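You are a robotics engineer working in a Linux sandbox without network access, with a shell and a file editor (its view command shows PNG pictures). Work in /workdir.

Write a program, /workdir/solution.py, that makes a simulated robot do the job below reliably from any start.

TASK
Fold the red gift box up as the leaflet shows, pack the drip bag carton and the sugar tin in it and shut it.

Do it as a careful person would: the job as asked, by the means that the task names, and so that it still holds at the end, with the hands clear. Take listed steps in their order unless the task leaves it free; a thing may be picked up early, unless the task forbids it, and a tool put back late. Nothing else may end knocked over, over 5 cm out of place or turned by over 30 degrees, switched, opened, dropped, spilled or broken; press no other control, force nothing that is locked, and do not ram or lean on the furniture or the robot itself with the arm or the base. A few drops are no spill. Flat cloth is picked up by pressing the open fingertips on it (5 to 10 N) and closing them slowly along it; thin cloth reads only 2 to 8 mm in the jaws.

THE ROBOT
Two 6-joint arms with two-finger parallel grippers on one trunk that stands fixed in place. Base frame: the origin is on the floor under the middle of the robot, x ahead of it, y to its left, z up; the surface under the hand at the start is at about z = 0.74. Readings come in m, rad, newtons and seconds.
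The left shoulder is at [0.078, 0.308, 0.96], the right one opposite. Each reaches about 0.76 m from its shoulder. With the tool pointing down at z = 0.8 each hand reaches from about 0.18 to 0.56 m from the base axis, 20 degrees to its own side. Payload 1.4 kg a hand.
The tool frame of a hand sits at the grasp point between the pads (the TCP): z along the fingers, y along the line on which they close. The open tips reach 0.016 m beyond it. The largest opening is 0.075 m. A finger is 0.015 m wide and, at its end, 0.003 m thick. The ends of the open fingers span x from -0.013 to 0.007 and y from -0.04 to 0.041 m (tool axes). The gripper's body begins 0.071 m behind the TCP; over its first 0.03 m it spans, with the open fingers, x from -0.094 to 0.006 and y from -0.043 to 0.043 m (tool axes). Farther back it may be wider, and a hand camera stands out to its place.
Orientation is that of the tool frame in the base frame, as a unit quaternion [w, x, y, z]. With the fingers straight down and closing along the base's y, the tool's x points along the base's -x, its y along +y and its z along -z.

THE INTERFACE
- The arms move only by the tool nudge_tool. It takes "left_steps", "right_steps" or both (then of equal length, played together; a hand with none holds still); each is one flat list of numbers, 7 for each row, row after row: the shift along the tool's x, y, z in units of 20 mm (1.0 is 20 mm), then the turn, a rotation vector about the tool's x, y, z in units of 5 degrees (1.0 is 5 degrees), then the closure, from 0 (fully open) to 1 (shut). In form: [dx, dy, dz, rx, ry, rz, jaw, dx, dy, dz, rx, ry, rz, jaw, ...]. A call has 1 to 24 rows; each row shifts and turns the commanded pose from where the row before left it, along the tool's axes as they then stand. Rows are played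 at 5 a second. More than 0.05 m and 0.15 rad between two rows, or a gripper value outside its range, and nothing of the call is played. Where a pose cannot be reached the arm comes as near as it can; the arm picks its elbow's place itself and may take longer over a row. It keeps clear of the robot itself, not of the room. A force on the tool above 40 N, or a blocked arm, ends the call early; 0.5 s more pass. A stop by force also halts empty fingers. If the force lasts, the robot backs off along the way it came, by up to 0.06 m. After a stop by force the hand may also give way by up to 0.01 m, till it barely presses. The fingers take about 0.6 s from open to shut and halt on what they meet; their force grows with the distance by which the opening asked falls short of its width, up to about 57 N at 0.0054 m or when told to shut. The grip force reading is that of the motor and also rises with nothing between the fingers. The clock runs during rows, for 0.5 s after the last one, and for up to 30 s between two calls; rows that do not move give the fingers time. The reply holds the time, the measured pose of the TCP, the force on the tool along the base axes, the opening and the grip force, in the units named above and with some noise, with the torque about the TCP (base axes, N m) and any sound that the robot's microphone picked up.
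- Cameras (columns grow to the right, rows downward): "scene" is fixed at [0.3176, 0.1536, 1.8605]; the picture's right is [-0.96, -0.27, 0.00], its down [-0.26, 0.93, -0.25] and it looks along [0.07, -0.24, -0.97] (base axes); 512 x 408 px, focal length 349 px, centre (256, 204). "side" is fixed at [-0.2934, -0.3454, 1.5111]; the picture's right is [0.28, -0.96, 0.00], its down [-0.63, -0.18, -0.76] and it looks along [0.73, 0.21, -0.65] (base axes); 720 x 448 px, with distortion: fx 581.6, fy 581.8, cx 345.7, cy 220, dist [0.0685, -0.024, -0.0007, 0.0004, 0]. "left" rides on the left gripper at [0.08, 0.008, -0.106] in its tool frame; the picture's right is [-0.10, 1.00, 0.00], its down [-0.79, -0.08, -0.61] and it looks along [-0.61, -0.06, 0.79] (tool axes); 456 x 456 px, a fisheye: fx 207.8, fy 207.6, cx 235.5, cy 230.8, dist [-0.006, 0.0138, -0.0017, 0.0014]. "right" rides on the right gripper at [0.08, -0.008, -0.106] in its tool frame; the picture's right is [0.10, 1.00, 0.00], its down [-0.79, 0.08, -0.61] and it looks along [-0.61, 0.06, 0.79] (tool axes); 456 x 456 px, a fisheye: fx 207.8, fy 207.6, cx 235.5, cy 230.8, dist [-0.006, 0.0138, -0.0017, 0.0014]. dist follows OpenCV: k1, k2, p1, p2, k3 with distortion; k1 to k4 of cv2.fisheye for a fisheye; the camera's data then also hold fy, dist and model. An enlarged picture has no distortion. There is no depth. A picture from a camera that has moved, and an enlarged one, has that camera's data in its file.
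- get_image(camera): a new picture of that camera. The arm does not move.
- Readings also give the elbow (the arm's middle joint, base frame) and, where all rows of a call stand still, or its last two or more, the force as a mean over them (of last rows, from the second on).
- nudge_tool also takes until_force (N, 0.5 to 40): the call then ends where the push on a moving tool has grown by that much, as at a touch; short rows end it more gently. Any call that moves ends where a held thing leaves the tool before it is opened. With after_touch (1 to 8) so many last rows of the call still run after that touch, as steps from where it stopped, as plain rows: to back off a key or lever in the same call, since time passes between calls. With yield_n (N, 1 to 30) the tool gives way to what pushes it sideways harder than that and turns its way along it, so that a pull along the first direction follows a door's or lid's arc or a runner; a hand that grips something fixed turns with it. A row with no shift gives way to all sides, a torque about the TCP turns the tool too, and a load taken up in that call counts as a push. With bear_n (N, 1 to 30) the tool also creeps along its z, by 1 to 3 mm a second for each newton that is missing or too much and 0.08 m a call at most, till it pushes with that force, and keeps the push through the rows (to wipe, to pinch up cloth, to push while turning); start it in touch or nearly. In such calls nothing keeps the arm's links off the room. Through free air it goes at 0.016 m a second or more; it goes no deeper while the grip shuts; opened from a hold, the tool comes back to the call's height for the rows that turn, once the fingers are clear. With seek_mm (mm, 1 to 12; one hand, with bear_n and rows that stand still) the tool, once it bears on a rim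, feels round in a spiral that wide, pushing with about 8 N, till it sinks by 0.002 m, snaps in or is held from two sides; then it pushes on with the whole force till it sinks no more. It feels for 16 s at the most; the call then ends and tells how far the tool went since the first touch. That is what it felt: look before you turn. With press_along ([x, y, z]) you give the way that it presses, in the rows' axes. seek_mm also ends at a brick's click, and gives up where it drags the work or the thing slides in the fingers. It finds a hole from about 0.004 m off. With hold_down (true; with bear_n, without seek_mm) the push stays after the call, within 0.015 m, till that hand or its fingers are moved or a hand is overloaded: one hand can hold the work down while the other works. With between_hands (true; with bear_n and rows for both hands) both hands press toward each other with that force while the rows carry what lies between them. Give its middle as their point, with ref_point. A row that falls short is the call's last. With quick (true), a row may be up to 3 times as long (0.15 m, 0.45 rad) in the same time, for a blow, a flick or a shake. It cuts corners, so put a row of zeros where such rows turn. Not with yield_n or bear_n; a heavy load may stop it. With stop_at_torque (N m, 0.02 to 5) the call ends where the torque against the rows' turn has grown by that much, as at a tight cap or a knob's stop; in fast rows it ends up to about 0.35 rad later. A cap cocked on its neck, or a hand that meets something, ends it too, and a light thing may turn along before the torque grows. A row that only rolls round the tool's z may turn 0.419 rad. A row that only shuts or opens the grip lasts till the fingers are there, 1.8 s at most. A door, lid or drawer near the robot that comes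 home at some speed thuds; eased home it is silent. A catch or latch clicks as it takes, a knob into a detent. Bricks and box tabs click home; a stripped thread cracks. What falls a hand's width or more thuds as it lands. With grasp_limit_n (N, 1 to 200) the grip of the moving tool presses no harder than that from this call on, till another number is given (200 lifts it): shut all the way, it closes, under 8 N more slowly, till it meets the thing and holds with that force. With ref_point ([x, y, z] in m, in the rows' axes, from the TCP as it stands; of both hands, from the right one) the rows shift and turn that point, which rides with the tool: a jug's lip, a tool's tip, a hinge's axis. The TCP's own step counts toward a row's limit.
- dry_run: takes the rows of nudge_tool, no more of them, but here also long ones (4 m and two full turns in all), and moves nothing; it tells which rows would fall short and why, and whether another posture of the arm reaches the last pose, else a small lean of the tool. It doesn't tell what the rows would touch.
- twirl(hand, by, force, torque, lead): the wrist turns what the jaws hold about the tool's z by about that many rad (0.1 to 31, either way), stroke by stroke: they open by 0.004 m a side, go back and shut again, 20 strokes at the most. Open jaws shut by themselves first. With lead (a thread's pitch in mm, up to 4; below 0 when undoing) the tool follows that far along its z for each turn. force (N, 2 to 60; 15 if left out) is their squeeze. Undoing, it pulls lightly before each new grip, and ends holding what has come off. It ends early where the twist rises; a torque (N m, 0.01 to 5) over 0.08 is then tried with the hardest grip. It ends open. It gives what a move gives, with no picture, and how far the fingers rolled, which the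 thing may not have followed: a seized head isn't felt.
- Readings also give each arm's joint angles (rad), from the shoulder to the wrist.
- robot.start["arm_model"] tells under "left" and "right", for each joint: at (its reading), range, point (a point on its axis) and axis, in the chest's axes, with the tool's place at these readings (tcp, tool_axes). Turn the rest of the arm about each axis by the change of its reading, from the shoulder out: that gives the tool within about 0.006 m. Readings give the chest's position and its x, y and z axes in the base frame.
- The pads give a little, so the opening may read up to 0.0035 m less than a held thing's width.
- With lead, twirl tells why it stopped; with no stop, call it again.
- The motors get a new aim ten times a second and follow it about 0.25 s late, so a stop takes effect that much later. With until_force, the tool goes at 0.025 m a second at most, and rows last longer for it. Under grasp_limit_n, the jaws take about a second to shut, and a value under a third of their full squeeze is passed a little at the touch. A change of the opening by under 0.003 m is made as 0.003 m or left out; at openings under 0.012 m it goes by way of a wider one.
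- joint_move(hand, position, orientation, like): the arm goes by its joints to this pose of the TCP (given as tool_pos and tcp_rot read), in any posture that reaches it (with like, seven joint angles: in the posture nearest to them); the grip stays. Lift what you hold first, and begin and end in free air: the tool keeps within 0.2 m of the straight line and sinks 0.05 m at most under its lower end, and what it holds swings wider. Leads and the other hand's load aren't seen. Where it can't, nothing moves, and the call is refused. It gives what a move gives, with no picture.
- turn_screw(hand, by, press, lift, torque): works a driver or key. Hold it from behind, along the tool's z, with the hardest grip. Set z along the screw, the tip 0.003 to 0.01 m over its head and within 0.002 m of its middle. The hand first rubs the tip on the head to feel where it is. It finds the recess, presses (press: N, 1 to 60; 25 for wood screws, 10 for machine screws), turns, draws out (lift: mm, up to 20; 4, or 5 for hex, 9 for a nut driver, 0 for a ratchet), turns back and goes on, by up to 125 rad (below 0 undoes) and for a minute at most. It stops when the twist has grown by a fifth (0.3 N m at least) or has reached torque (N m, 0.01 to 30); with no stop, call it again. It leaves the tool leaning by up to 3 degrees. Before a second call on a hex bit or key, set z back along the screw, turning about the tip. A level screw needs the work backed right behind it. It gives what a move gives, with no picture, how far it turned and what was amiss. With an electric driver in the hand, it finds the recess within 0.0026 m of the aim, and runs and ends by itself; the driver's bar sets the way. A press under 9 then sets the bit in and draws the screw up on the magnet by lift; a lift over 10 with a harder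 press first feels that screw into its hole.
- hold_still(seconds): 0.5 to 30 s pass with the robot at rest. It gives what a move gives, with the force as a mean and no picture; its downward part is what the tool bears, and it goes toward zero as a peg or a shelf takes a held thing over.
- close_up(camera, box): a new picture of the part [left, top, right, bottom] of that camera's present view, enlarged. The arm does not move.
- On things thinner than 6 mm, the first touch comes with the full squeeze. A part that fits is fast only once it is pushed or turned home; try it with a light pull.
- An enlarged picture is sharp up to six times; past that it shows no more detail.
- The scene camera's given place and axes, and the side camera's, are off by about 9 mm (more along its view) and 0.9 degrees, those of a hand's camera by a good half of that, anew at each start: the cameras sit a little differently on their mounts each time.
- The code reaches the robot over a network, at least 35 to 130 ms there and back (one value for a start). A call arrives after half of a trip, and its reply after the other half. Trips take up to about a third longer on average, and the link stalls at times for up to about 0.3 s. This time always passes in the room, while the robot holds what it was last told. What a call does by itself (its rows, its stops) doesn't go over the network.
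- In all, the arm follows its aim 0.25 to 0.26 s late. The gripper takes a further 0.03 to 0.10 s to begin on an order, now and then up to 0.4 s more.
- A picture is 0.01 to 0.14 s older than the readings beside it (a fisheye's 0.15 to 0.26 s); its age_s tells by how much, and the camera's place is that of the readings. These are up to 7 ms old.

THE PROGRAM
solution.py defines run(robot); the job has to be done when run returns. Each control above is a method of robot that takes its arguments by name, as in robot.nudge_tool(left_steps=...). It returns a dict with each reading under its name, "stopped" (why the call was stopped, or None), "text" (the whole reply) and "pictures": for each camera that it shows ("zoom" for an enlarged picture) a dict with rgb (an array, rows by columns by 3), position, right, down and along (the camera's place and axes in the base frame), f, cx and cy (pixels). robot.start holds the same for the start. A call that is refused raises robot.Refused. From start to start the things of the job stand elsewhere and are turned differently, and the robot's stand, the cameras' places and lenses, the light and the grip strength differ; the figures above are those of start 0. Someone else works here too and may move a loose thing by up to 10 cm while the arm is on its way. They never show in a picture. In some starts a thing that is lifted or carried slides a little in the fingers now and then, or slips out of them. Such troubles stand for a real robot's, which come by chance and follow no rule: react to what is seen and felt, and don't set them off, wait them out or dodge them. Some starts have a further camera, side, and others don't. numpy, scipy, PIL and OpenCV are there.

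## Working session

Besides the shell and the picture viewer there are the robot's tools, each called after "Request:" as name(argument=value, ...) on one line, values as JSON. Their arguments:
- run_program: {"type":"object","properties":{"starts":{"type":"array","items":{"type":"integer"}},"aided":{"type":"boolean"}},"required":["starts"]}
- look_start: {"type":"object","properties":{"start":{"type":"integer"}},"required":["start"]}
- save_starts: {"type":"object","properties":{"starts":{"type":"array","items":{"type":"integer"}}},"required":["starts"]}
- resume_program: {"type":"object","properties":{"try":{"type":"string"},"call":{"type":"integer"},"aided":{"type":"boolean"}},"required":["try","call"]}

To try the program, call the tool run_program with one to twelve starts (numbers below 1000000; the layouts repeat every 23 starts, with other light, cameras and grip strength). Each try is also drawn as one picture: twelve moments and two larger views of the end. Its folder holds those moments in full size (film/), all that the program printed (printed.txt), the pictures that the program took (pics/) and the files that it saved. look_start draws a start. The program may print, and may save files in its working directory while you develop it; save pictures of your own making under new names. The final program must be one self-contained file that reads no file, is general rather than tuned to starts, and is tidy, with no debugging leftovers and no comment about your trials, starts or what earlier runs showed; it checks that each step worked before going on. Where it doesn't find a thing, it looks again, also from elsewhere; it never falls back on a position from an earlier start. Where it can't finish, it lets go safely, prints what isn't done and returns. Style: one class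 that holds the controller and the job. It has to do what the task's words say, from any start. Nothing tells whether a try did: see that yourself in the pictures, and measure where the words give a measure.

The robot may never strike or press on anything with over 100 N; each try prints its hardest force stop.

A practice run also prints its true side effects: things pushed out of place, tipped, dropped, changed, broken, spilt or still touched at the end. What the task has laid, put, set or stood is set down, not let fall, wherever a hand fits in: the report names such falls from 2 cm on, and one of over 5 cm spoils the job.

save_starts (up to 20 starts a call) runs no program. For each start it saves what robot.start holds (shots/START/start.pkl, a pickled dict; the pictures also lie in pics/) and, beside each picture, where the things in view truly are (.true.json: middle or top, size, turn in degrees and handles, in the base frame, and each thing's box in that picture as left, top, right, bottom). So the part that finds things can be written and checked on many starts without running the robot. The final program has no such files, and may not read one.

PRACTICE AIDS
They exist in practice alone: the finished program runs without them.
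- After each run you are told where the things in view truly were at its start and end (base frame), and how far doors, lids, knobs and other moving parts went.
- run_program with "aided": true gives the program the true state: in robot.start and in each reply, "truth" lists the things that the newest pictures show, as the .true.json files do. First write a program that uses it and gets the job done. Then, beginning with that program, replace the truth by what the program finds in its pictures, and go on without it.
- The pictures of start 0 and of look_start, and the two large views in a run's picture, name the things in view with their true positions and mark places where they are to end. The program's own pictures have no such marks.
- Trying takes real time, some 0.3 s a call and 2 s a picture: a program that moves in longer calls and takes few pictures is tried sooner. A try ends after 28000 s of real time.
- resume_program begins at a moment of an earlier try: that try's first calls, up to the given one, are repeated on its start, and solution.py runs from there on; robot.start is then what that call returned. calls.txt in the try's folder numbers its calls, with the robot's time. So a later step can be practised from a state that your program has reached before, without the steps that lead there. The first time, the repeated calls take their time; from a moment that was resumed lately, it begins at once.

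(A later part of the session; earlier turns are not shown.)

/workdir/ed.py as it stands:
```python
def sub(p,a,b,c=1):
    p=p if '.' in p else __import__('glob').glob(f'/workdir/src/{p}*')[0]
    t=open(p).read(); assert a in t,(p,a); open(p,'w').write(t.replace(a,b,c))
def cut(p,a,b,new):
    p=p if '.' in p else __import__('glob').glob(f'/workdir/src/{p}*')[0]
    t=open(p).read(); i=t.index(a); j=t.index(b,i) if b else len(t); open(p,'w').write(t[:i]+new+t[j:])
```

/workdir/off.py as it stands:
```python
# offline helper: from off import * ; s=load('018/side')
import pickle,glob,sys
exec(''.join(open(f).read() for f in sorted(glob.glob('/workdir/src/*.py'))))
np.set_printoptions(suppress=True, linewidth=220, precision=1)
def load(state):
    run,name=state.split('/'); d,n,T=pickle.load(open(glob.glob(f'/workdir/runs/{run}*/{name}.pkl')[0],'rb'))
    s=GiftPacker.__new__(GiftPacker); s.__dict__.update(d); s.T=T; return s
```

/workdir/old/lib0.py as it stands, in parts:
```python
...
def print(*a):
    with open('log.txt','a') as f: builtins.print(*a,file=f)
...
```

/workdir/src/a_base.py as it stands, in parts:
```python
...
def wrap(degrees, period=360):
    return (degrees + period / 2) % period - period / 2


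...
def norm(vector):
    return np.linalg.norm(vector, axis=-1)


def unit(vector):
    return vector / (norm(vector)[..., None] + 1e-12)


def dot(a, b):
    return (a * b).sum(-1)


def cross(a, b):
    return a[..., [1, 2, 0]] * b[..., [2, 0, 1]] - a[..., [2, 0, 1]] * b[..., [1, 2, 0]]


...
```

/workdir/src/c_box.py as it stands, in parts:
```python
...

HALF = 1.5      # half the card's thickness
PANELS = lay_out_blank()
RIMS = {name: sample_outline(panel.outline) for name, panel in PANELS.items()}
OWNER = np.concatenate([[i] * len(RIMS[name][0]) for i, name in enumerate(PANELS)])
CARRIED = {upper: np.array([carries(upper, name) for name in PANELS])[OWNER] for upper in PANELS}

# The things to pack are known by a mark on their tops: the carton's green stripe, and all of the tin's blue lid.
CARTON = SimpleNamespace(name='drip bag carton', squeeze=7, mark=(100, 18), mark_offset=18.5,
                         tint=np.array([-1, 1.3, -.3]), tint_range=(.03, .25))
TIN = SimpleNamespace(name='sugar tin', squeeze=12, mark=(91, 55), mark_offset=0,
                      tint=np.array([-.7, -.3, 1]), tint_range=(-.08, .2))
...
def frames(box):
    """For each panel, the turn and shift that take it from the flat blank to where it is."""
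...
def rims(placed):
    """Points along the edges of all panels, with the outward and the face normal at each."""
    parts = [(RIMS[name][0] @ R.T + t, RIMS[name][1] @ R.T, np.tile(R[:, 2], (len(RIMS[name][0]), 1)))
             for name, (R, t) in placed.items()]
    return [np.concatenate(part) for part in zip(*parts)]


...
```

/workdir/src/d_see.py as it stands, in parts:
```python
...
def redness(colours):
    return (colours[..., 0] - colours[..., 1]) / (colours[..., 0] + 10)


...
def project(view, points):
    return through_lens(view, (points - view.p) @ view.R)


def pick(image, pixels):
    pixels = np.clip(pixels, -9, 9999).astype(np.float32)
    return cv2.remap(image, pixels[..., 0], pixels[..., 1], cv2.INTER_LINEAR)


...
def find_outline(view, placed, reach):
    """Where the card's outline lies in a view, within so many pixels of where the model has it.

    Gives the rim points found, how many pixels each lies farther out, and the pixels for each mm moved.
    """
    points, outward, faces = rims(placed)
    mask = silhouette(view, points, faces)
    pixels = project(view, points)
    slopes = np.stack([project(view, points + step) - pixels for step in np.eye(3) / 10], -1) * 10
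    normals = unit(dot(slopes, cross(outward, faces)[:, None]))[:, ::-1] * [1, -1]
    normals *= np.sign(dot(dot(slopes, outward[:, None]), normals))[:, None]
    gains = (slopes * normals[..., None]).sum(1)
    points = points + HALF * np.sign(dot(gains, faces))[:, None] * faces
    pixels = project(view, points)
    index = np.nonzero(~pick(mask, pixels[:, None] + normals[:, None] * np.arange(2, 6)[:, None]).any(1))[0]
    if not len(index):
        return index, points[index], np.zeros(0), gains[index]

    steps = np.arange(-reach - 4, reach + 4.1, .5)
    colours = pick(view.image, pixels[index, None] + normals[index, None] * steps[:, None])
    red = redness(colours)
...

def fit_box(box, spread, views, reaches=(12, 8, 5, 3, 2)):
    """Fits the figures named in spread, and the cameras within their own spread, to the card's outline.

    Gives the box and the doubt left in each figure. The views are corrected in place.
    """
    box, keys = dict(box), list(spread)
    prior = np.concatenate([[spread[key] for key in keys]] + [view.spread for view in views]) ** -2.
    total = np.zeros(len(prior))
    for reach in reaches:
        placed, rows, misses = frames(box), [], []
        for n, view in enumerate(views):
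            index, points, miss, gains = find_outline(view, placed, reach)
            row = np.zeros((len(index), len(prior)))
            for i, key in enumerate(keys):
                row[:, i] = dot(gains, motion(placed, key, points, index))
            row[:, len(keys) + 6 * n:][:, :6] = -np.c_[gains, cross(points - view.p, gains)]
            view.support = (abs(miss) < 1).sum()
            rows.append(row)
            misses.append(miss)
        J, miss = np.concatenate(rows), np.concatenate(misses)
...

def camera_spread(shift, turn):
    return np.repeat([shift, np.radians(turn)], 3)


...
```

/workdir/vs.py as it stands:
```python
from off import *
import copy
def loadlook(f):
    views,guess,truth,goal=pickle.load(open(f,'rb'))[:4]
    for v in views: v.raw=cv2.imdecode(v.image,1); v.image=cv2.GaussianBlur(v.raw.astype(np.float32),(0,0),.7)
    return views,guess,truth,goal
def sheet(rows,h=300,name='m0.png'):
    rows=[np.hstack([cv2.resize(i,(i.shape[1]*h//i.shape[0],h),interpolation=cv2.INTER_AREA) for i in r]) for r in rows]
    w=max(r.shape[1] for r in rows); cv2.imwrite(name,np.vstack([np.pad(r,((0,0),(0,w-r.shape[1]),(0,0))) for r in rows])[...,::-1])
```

View /workdir/m0.png

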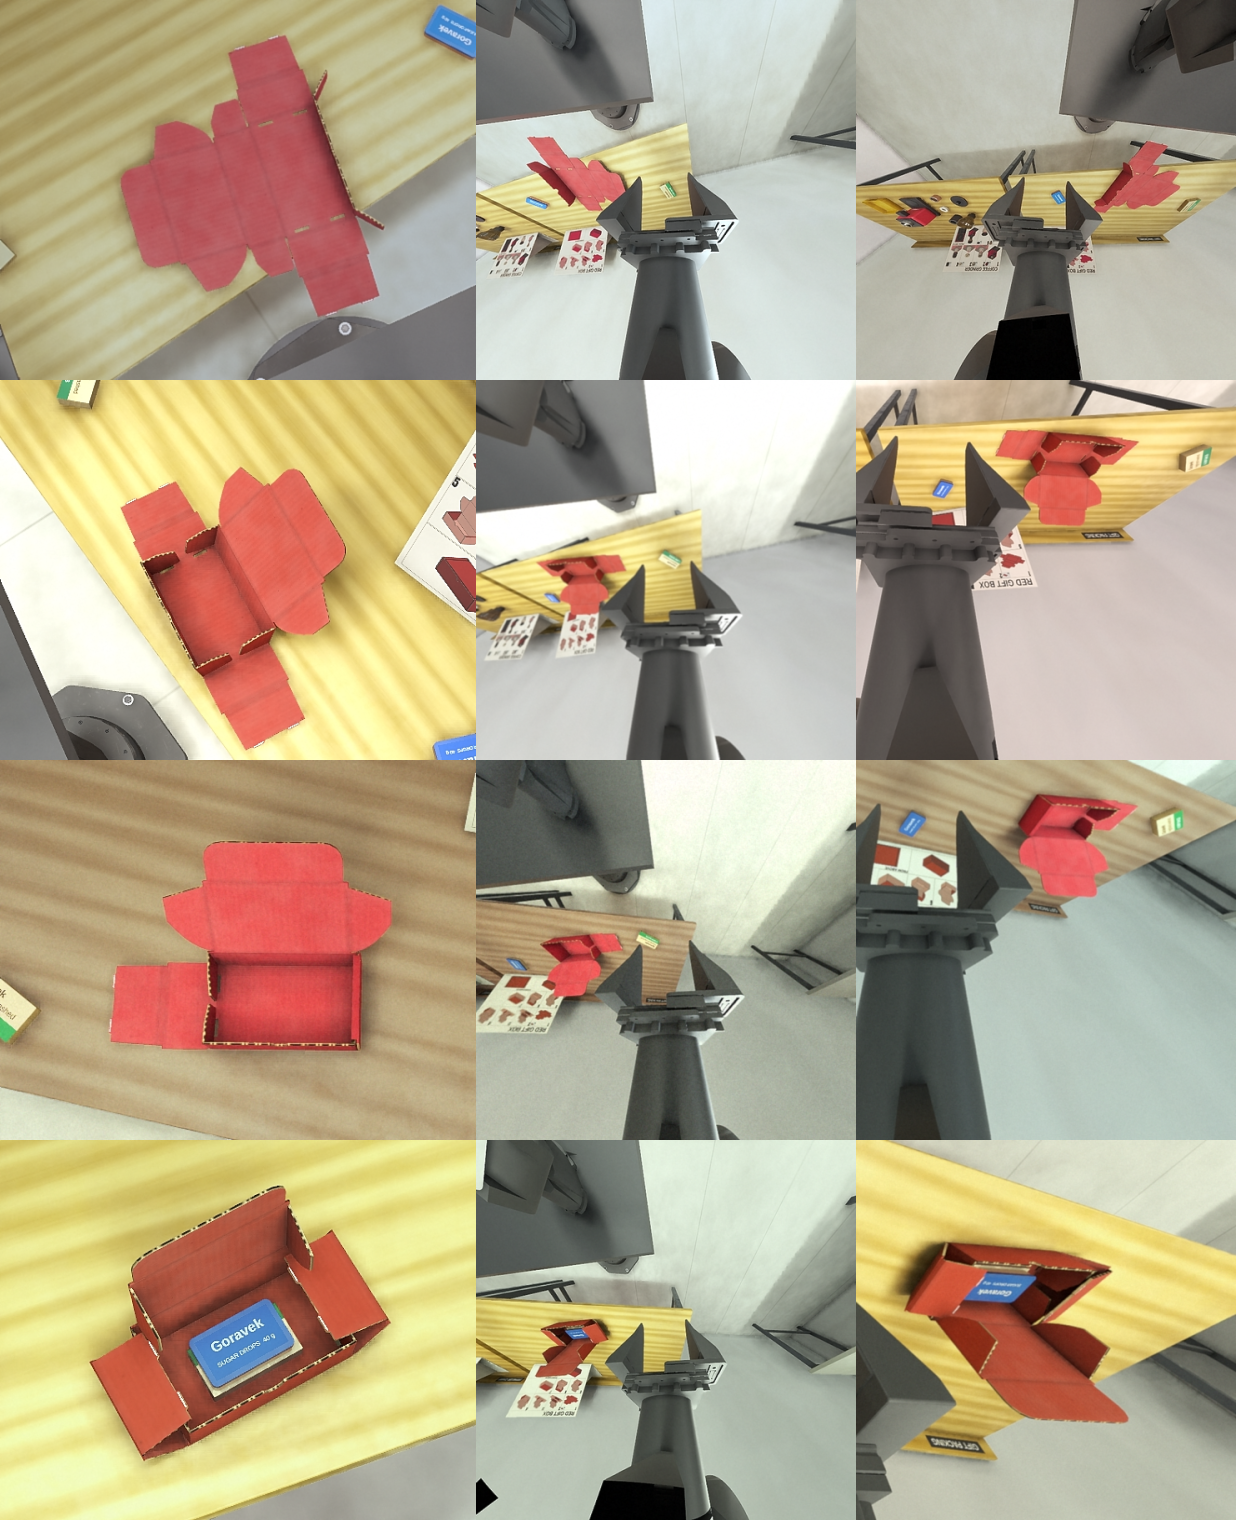

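```bash
cd /workdir; python - <<'E'
from ed import *
sub('c_',"HALF = 1.5 ",'''def chart_blank():
    """A map of the flat blank with the number of the panel at each mm, or -1."""
    chart = np.full((600, 600), -1, np.int32)
    for i, panel in enumerate(PANELS.values()):
        cv2.fillPoly(chart, [np.round(panel.outline + 300).astype(np.int32)], i)
    return chart


def panel_at(points):
    x, y = np.moveaxis(np.clip(points[..., :2] + 300.5, 0, 599).astype(int), -1, 0)
    return CHART[y, x]


HALF = 1.5 ''')
sub('c_',"for upper in PANELS}\n","""for upper in PANELS}
CHART = chart_blank()
JOINED = np.array([[a == PANELS[b].parent or b == PANELS[a].parent for a in PANELS] + [False] for b in PANELS])
BEYOND = np.concatenate([panel_at(points + 2.5 * outward) for points, outward in RIMS.values()])
CREASED = JOINED[OWNER, BEYOND]
""")
sub('d_',"def fit_box(box, spread, views, reaches=(12, 8, 5, 3, 2)):",'''def seen_edges(view, placed):
    """The rim points at which a face of the card ends in a view: their numbers, places, pixels, the outward
    direction in the picture, and the pixels along that for each mm moved."""
    points, outward, faces = rims(placed)
    turns, shifts = map(np.array, zip(*placed.values()))
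    eyes = (view.p - shifts)[:, None] @ turns
    facing = np.sign(eyes[:, 0, 2])
    points = points + HALF * facing[OWNER, None] * faces + CREASED[:, None] * outward
    index = np.nonzero((~CREASED | (facing[OWNER] < facing[BEYOND])) & (abs(dot(unit(view.p - points), faces)) > .06))[0]
    local = (points[index] - shifts[:, None]) @ turns
    share = local[..., 2:] / (local[..., 2:] - eyes[..., 2:])
    hidden = (share[..., 0] > 0) & (panel_at(local + share * (eyes - local)) == np.arange(len(turns))[:, None])
    index = index[~hidden.any(0)]
    return index, points[index], *edge_motion(view, points[index], outward[index], faces[index])


def edge_motion(view, points, outward, faces):
    pixels = project(view, points)
    slopes = np.stack([project(view, points + step) - pixels for step in np.eye(3) / 10], -1) * 10
    normals = unit(dot(slopes, cross(outward, faces)[:, None]))[:, ::-1] * [1, -1]
    normals *= np.sign(dot(dot(slopes, outward[:, None]), normals))[:, None]
    return pixels, normals, (slopes * normals[..., None]).sum(1)


def edge_strength(view, pixels, normals, steps):
    """From 0 to 1, how plainly red card ends at these steps along the normals; and the change of colour there."""
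    inner, outer = [pick(view.image, pixels[:, None] + normals[:, None] * (steps + off)[:, None]) for off in (-1.3, 1.3)]
    contrast = (redness(inner) - redness(outer)) / .2 + norm(inner - outer) / (norm(inner + outer) + 40) / .2
    return np.clip((redness(inner) - view.limit) / .08 + 1, 0, 1) * np.tanh(contrast.clip(0)), norm(inner - outer)


def find_edges(view, placed, reach):
    """Like find_outline, for all the edges of a partly folded box."""
    index, points, pixels, normals, gains = seen_edges(view, placed)
    steps, rows = np.arange(-reach - 1.5, reach + 1.6, .5), np.arange(len(index))
    strength, change = edge_strength(view, pixels, normals, steps)
    peaks = (change >= np.roll(change, 1, 1)) & (change >= np.roll(change, -1, 1))
    best = (strength * peaks - .3 * abs(steps) / (reach + 1))[:, 3:-3].argmax(1) + 3
    before, peak, after = [change[rows, best + off] for off in (-1, 0, 1)]
    good = peaks[rows, best] & (strength[rows, best] > .45)
    misses = steps[best] + (after - before) / (2 * peak - before - after + 1e-6) / 4
    return index[good], points[good], misses[good], gains[good]


def shadow(view, placed, scale):
    """The box's silhouette in a picture that is smaller by this factor."""
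    mask = np.zeros(np.array(view.image.shape[:2]) // scale, np.float32)
    for name, (R, t) in placed.items():
        pixels = (project(view, PANELS[name].outline @ R[:, :2].T + t) + .5) / scale - .5
        cv2.fillPoly(mask, [np.round(np.clip(pixels, -999, 1999) * 8).astype(np.int32)], 1, shift=3)
    return mask


def evidence_of_card(view, scale):
    red = np.clip((redness(view.image) - view.limit) / .05, -1, 1).astype(np.float32)
    return cv2.resize(red, (red.shape[1] // scale, red.shape[0] // scale), interpolation=cv2.INTER_AREA)


def scan_angle(box, name, views, angles):
    """The angle of one crease, out of these, at which the box looks most like the views."""
    def likeness(angle):
        placed, score = frames({**box, name: angle}), -abs(angle - box[name]) / 30
        for view, evidence in zip(views, evidences):
            _, _, pixels, normals, _ = seen_edges(view, placed)
            strength = edge_strength(view, pixels, normals, np.array([-1.5, 0, 1.5]))[0].max(1)
            score += (strength - .45).sum() + (shadow(view, placed, 3) * evidence).sum() / 10
        return score

    evidences = [evidence_of_card(view, 3) for view in views]
    return max(angles, key=likeness)


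def scan_pose(box, view, turns):
    """The box, shifted and turned by one of these turns, so that it covers the red of a view from above best."""
    evidence, options = np.pad(evidence_of_card(view, 3), 60, constant_values=-.3), []
    for turn in turns:
        mask = shadow(view, frames({**box, 'yaw': box['yaw'] + turn}), 3)
        _, score, _, shift = cv2.minMaxLoc(cv2.matchTemplate(evidence, mask, cv2.TM_CCORR))
        options.append((score - abs(turn) / 2, turn, shift))
    _, turn, shift = max(options)
    pixel = project(view, np.array([box['x'], box['y'], box['z']])) + 3 * (np.array(shift) - 60)
    ray = view.R @ [*(pixel - view.centre) / view.focus, 1]
    x, y, _ = view.p + ray * (box['z'] - view.p[2]) / ray[2]
    return {**box, 'x': x, 'y': y, 'yaw': box['yaw'] + turn}


def mismatch(box, view):
    """The area, in square cm, over which the box's silhouette and the red of a view plainly differ."""
    red = cv2.morphologyEx((evidence_of_card(view, 1) > 0).astype(np.uint8), cv2.MORPH_CLOSE, np.ones((7, 7)))
    mask, patches = shadow(view, frames(box), 1), cv2.findContours(red, cv2.RETR_EXTERNAL, cv2.CHAIN_APPROX_SIMPLE)[0]
    red = cv2.drawContours(0 * red, sorted(patches, key=cv2.contourArea)[-1:], -1, 1, -1)
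    odd = cv2.morphologyEx((red != mask).astype(np.uint8), cv2.MORPH_OPEN, np.ones((5, 5)))
    return odd.sum() * ((view.p[2] - box['z']) / view.focus[0] / 10) ** 2


def fit_box(box, spread, views, reaches=(12, 8, 5, 3, 2), find=find_outline):''')
sub('d_',"= find_outline(view, placed, reach)","= find(view, placed, reach)")
cut('d_',"    pixels = project(view, points)\n    slopes","    points = points + HALF * np.sign","    _, normals, gains = edge_motion(view, points, outward, faces)\n")
sub('d_',"def camera_spread(",'''def fit_folded(box, views, loose, turns):
    """Fits the pose and all creases of the box. The loose creases may be far from where they are expected."""
    def refine(box, views, creases, *reaches):
        spread = dict(x=6, y=6, yaw=3, **{name: 10 if name in loose else 2 for name in creases})
        return fit_box(box, spread, views, reaches, find_edges)[0]

    box = refine(scan_pose(box, views[0], turns), views[:1], (), 8, 5, 3)
    refine(box, views, (), 8, 5, 3)
    for _ in range(2):
        for name in loose:
            box[name] = scan_angle(box, name, views, np.arange(*SWINGS[name.split()[-1]], 3.))
        box = refine(box, views, list(PANELS)[1:], 8, 5, 3, 2)
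    return box


def camera_spread(''')
sub('c_',"CHART = chart_blank()\n","CHART = chart_blank()\nSWINGS = dict(front=(0, 115), back=(0, 115), lid=(-60, 100), tuck=(-21, 125), ear=(-60, 125), wing=(-21, 125),\n              outer=(0, 95), top=(0, 100), inner=(0, 112))\n")
E
cat > tv.py <<'E'
from vs import *
import time,sys
def short(n): return ''.join(w[0] for w in n.split()).upper() if ' ' in n else n
nv=int(sys.argv[1])
for pat in sys.argv[2:]:
  for d in sorted(glob.glob(f'runs/{pat}*')):
    prev=dict.fromkeys(PANELS,0); est=None; print(d); E=[]; t0=time.time()
    for f in sorted(glob.glob(d+'/look*.pkl')):
        views,guess,truth,goal=loadlook(f); loose=[k for k in PANELS if guess[k]!=prev[k]]
        g={**guess,**{k:est[k] for k in PANELS if est and k not in loose}}
        est=fit_folded(g,views[:nv],loose,range(-12,13,2)); prev=truth; m=mismatch(est,views[0]); o=''
        if m>4: est=fit_folded(est,views[:nv],list(PANELS)[1:],range(-12,13,2)); o='m%.0f>%.0f '%(m,mismatch(est,views[0]))
        e={k:wrap(est[k]-truth[k]) for k in est}; E.append([e[k] for k in ('x','y','yaw','front','back','lid')])
        o+=' '.join(f'{short(k)}={est[k]:.0f}/{truth[k]:.0f}' for k in est if abs(e[k])>(3 if k in ('x','y') else 2 if k in ('yaw','front','back') else 4 if k=='lid' else 8))
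        if o: print(' ',f[-6:-4],o[:170],end=' |')
    if E: print('\n  median',np.median(E,0),'mad',np.median(abs(E-np.median(E,0)),0),'t %.1f'%((time.time()-t0)/len(E)))
E
python tv.py 1 068
```

```text
runs/068_start25
  07 back=1/-1 |
  median [ 0.4  0.1  0.  -0.1  1.6 -0.5] mad [0.1 0.1 0.1 0.3 0.4 0.4] t 0.2
runs/068_start28
  04 lid=6/10 |  05 front=102/95 LFE=-0/-42 RFE=-1/-42 |  06 m43>38 front=103/80 LFE=-58/-42 RFE=15/-36 |  07 m37>36 front=102/79 back=88/90 LFE=-56/-42 LBE=-60/-40 RFE=15/-34 RBE=-13/-40 |  08 m14>0 LFE=117/-42 |  09 LFE=81/92 |  10 lid=-39/-35 LFE=81/92 |  11 LFE=81/92 |  12 LFE=81/92 |  13 LFE=81/92 |  14 LFE=81/92 |  15 LFE=81/92 |  21 RW=108/94 |  22 RW=108/94 |  23 lid=105/91 RW=108/94 |
  median [ 0.3 -0.4 -0.5  0.1  0.5 -1.3] mad [0.3 0.5 0.3 0.3 0.2 1.6] t 0.6
runs/068_start31
  03 front=-3/-0 |  04 front=80/70 |  05 m9>0  |  06 m6>0 LFE=84/-40 |  07 m13>0 LFE=84/-40 |  08 m24>0 LBE=-57/-43 |  14 RO=81/90 RT=96/70 RI=90/107 |  15 RO=81/90 RT=96/70 RI=90/107 |  16 RO=81/90 RT=96/70 RI=90/106 |  17 m26>0 front=93/87 LFE=73/90 LBE=-58/90 LT=89/70 LI=89/109 RFE=49/88 RBE=69/87 RT=38/56 RI=79/61 |  18 front=93/90 LFE=73/90 LBE=-58/90 LT=89/70 LI=89/108 RFE=49/88 RBE=69/87 RT=38/56 RI=79/61 |  19 front=93/90 LFE=73/90 LBE=-58/90 LT=89/70 LI=89/108 RFE=50/88 RBE=69/87 RT=38/56 RI=78/61 |  20 front=93/90 LFE=73/90 LBE=-58/90 LT=89/70 LI=89/108 RFE=50/88 RBE=69/87 RT=38/56 RI=78/61 |  21 m213>215 front=95/90 back=85/91 lid=65/-36 tuck=34/2 LFE=72/90 LBE=-12/89 LW=57/0 LO=89/52 LT=90/54 LI=90/63 RFE=46/88 RBE=27/88 RW=26/-1 RO=76/50 RI=72/61 x=468/377 y=16 |  22 m21>2 back=88/90 lid=27/4 tuck=73/1 LFE=0/92 LBE=3/89 LW=42/93 LO=26/52 LT=26/54 LI=56/65 RFE=27/88 RBE=74/88 RW=-13/-1 RO=70/50 RT=44/56 x=384/390 y=-18/1 |  23 lid=27/3 tuck=73/1 LFE=0/92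 LBE=2/89 LW=42/93 LO=27/52 LT=26/54 LI=56/64 RFE=27/88 RBE=74/88 RW=-13/-1 RO=70/50 RT=45/56 y=-20/-1 |  24 m5>1 LFE=-6/92 LBE=-6/89 LW=71/90 LO=32/52 LT=29/55 LI=113/64 RFE=67/91 RW=110/92 RO=64/51 RT=30/55 y=-14/-2 |  25 m8>7 LFE=-6/92 LBE=-36/89 LW=78/90 LO=38/52 LT=26/56 LI=109/64 RFE=66/90 RBE=108/90 RW=105/91 RO=63/51 RT=35/53 y=-13/-2 |  26 m10>6 lid=96/2 tuck=90/61 LFE=-6/92 LBE=-6/89 LW=54/90 LO=37/52 LT=27/56 LI=110/64 RFE=67/91 RBE=123/90 RW=55/89 RO=63/51 y=-13/-2 |
  median [-0.2  0.1  0.   0.5  0.2 -0.7] mad [0.3 0.4 0.1 0.4 0.3 1.1] t 1.2
runs/068_start36
  05 m7>0 tuck=-15/0 |  06 m29>1  |  07 LBE=1/-38 RBE=2/-38 |  08 m61>0  |  13 RT=18/10 |  14 RT=96/70 RI=90/109 |  15 RT=96/70 RI=90/108 |  16 RT=96/70 RI=90/108 |  17 RT=96/70 RI=90/108 |  18 RT=96/70 RI=90/107 |  19 RT=96/70 RI=90/107 |  20 RT=96/70 RI=90/107 |  21 RT=96/72 RI=90/102 |  22 m53>0 back=92/89 LBE=77/90 RFE=7/89 RBE=0/88 RT=20/54 RI=88/61 |  23 back=92/90 LBE=77/90 RFE=7/90 RBE=0/88 RT=20/58 RI=88/64 |  24 back=93/90 LBE=78/90 RFE=7/90 RBE=0/88 RT=20/58 RI=88/65 |  25 tuck=108/88 LBE=78/90 RFE=7/90 RBE=0/88 RT=20/57 RI=88/64 |
  median [-0.1 -0.1 -0.3 -0.2  0.8 -1.2] mad [0.2 0.2 0.2 0.3 0.3 0.9] t 0.7
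runs/068_start37

  median [-0.   0.1 -0.  -0.4 -0.2  0.3] mad [0. 0. 0. 0. 0. 0.] t 0.1
runs/068_start44
  02 front=-2/0 |  03 front=-2/-0 |  05 m6>0 RFE=-51/-40 |  06 m6>1 front=89/80 LFE=0/-38 RFE=-48/-40 |  07 m10>2 front=87/80 LFE=-0/-36 LBE=-57/-42 |  08 m6>0  |  09 back=84/81 lid=-41/-36 |  10 lid=-42/-36 |  11 lid=-41/-36 |  12 lid=-41/-36 |  13 lid=-41/-36 |  14 lid=-40/-36 RT=21/12 |  15 RT=88/70 RI=91/109 |  16 RT=88/70 RI=90/108 |  17 LT=96/70 LI=90/106 RT=88/70 RI=90/107 |  18 LT=96/70 LI=91/106 RT=88/70 RI=90/107 |  19 LT=96/70 LI=91/106 RT=88/70 RI=90/107 |  20 m119>0 LFE=10/88 LBE=10/89 LT=36/57 LI=85/61 RFE=15/88 RBE=29/88 RT=33/54 RI=84/63 |  21 back=87/84 lid=-1/4 LFE=10/88 LBE=10/89 LT=36/58 LI=86/61 RFE=15/90 RBE=29/88 RT=33/56 RI=84/63 |  22 LFE=10/88 LBE=10/89 LT=36/58 LI=86/61 RFE=15/90 RBE=29/88 RT=33/55 RI=84/64 |  23 back=88/92 lid=9/2 LFE=10/89 LBE=10/89 LT=37/59 LI=86/62 RFE=15/90 RBE=29/88 RT=33/55 RI=84/64 |
  median [ 0.2 -0.4 -0.5  0.3  0.7 -2.4] mad [0.4 0.3 0.1 0.4 0.6 1.9] t 0.8
```

```bash
cd /workdir && ls && wc -l src/*.py dev.py
```

```text
L
S
__pycache__
body.py
calfit.pkl
chk.py
dev.py
ed.py
geo.py
kin.py
m0.png
m1.png
m2.png
main.tmp
mk
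mont.py
off.py
old
pics
rect.png
runs
shots
solution.py
src
start0
state.pkl
t.py
t2.py
t3.py
tv.py
vs.py
zone.npy
   78 src/a_base.py
   81 src/b_arm.py
  112 src/c_box.py
  328 src/d_see.py
  234 src/e_move.py
  111 src/f_look.py
   49 src/g_drag.py
  164 src/h_walls.py
  120 src/i_sides.py
  120 src/j_pack.py
   83 src/k_lid.py
  107 src/l_job.py
  105 dev.py
 1692 total
```

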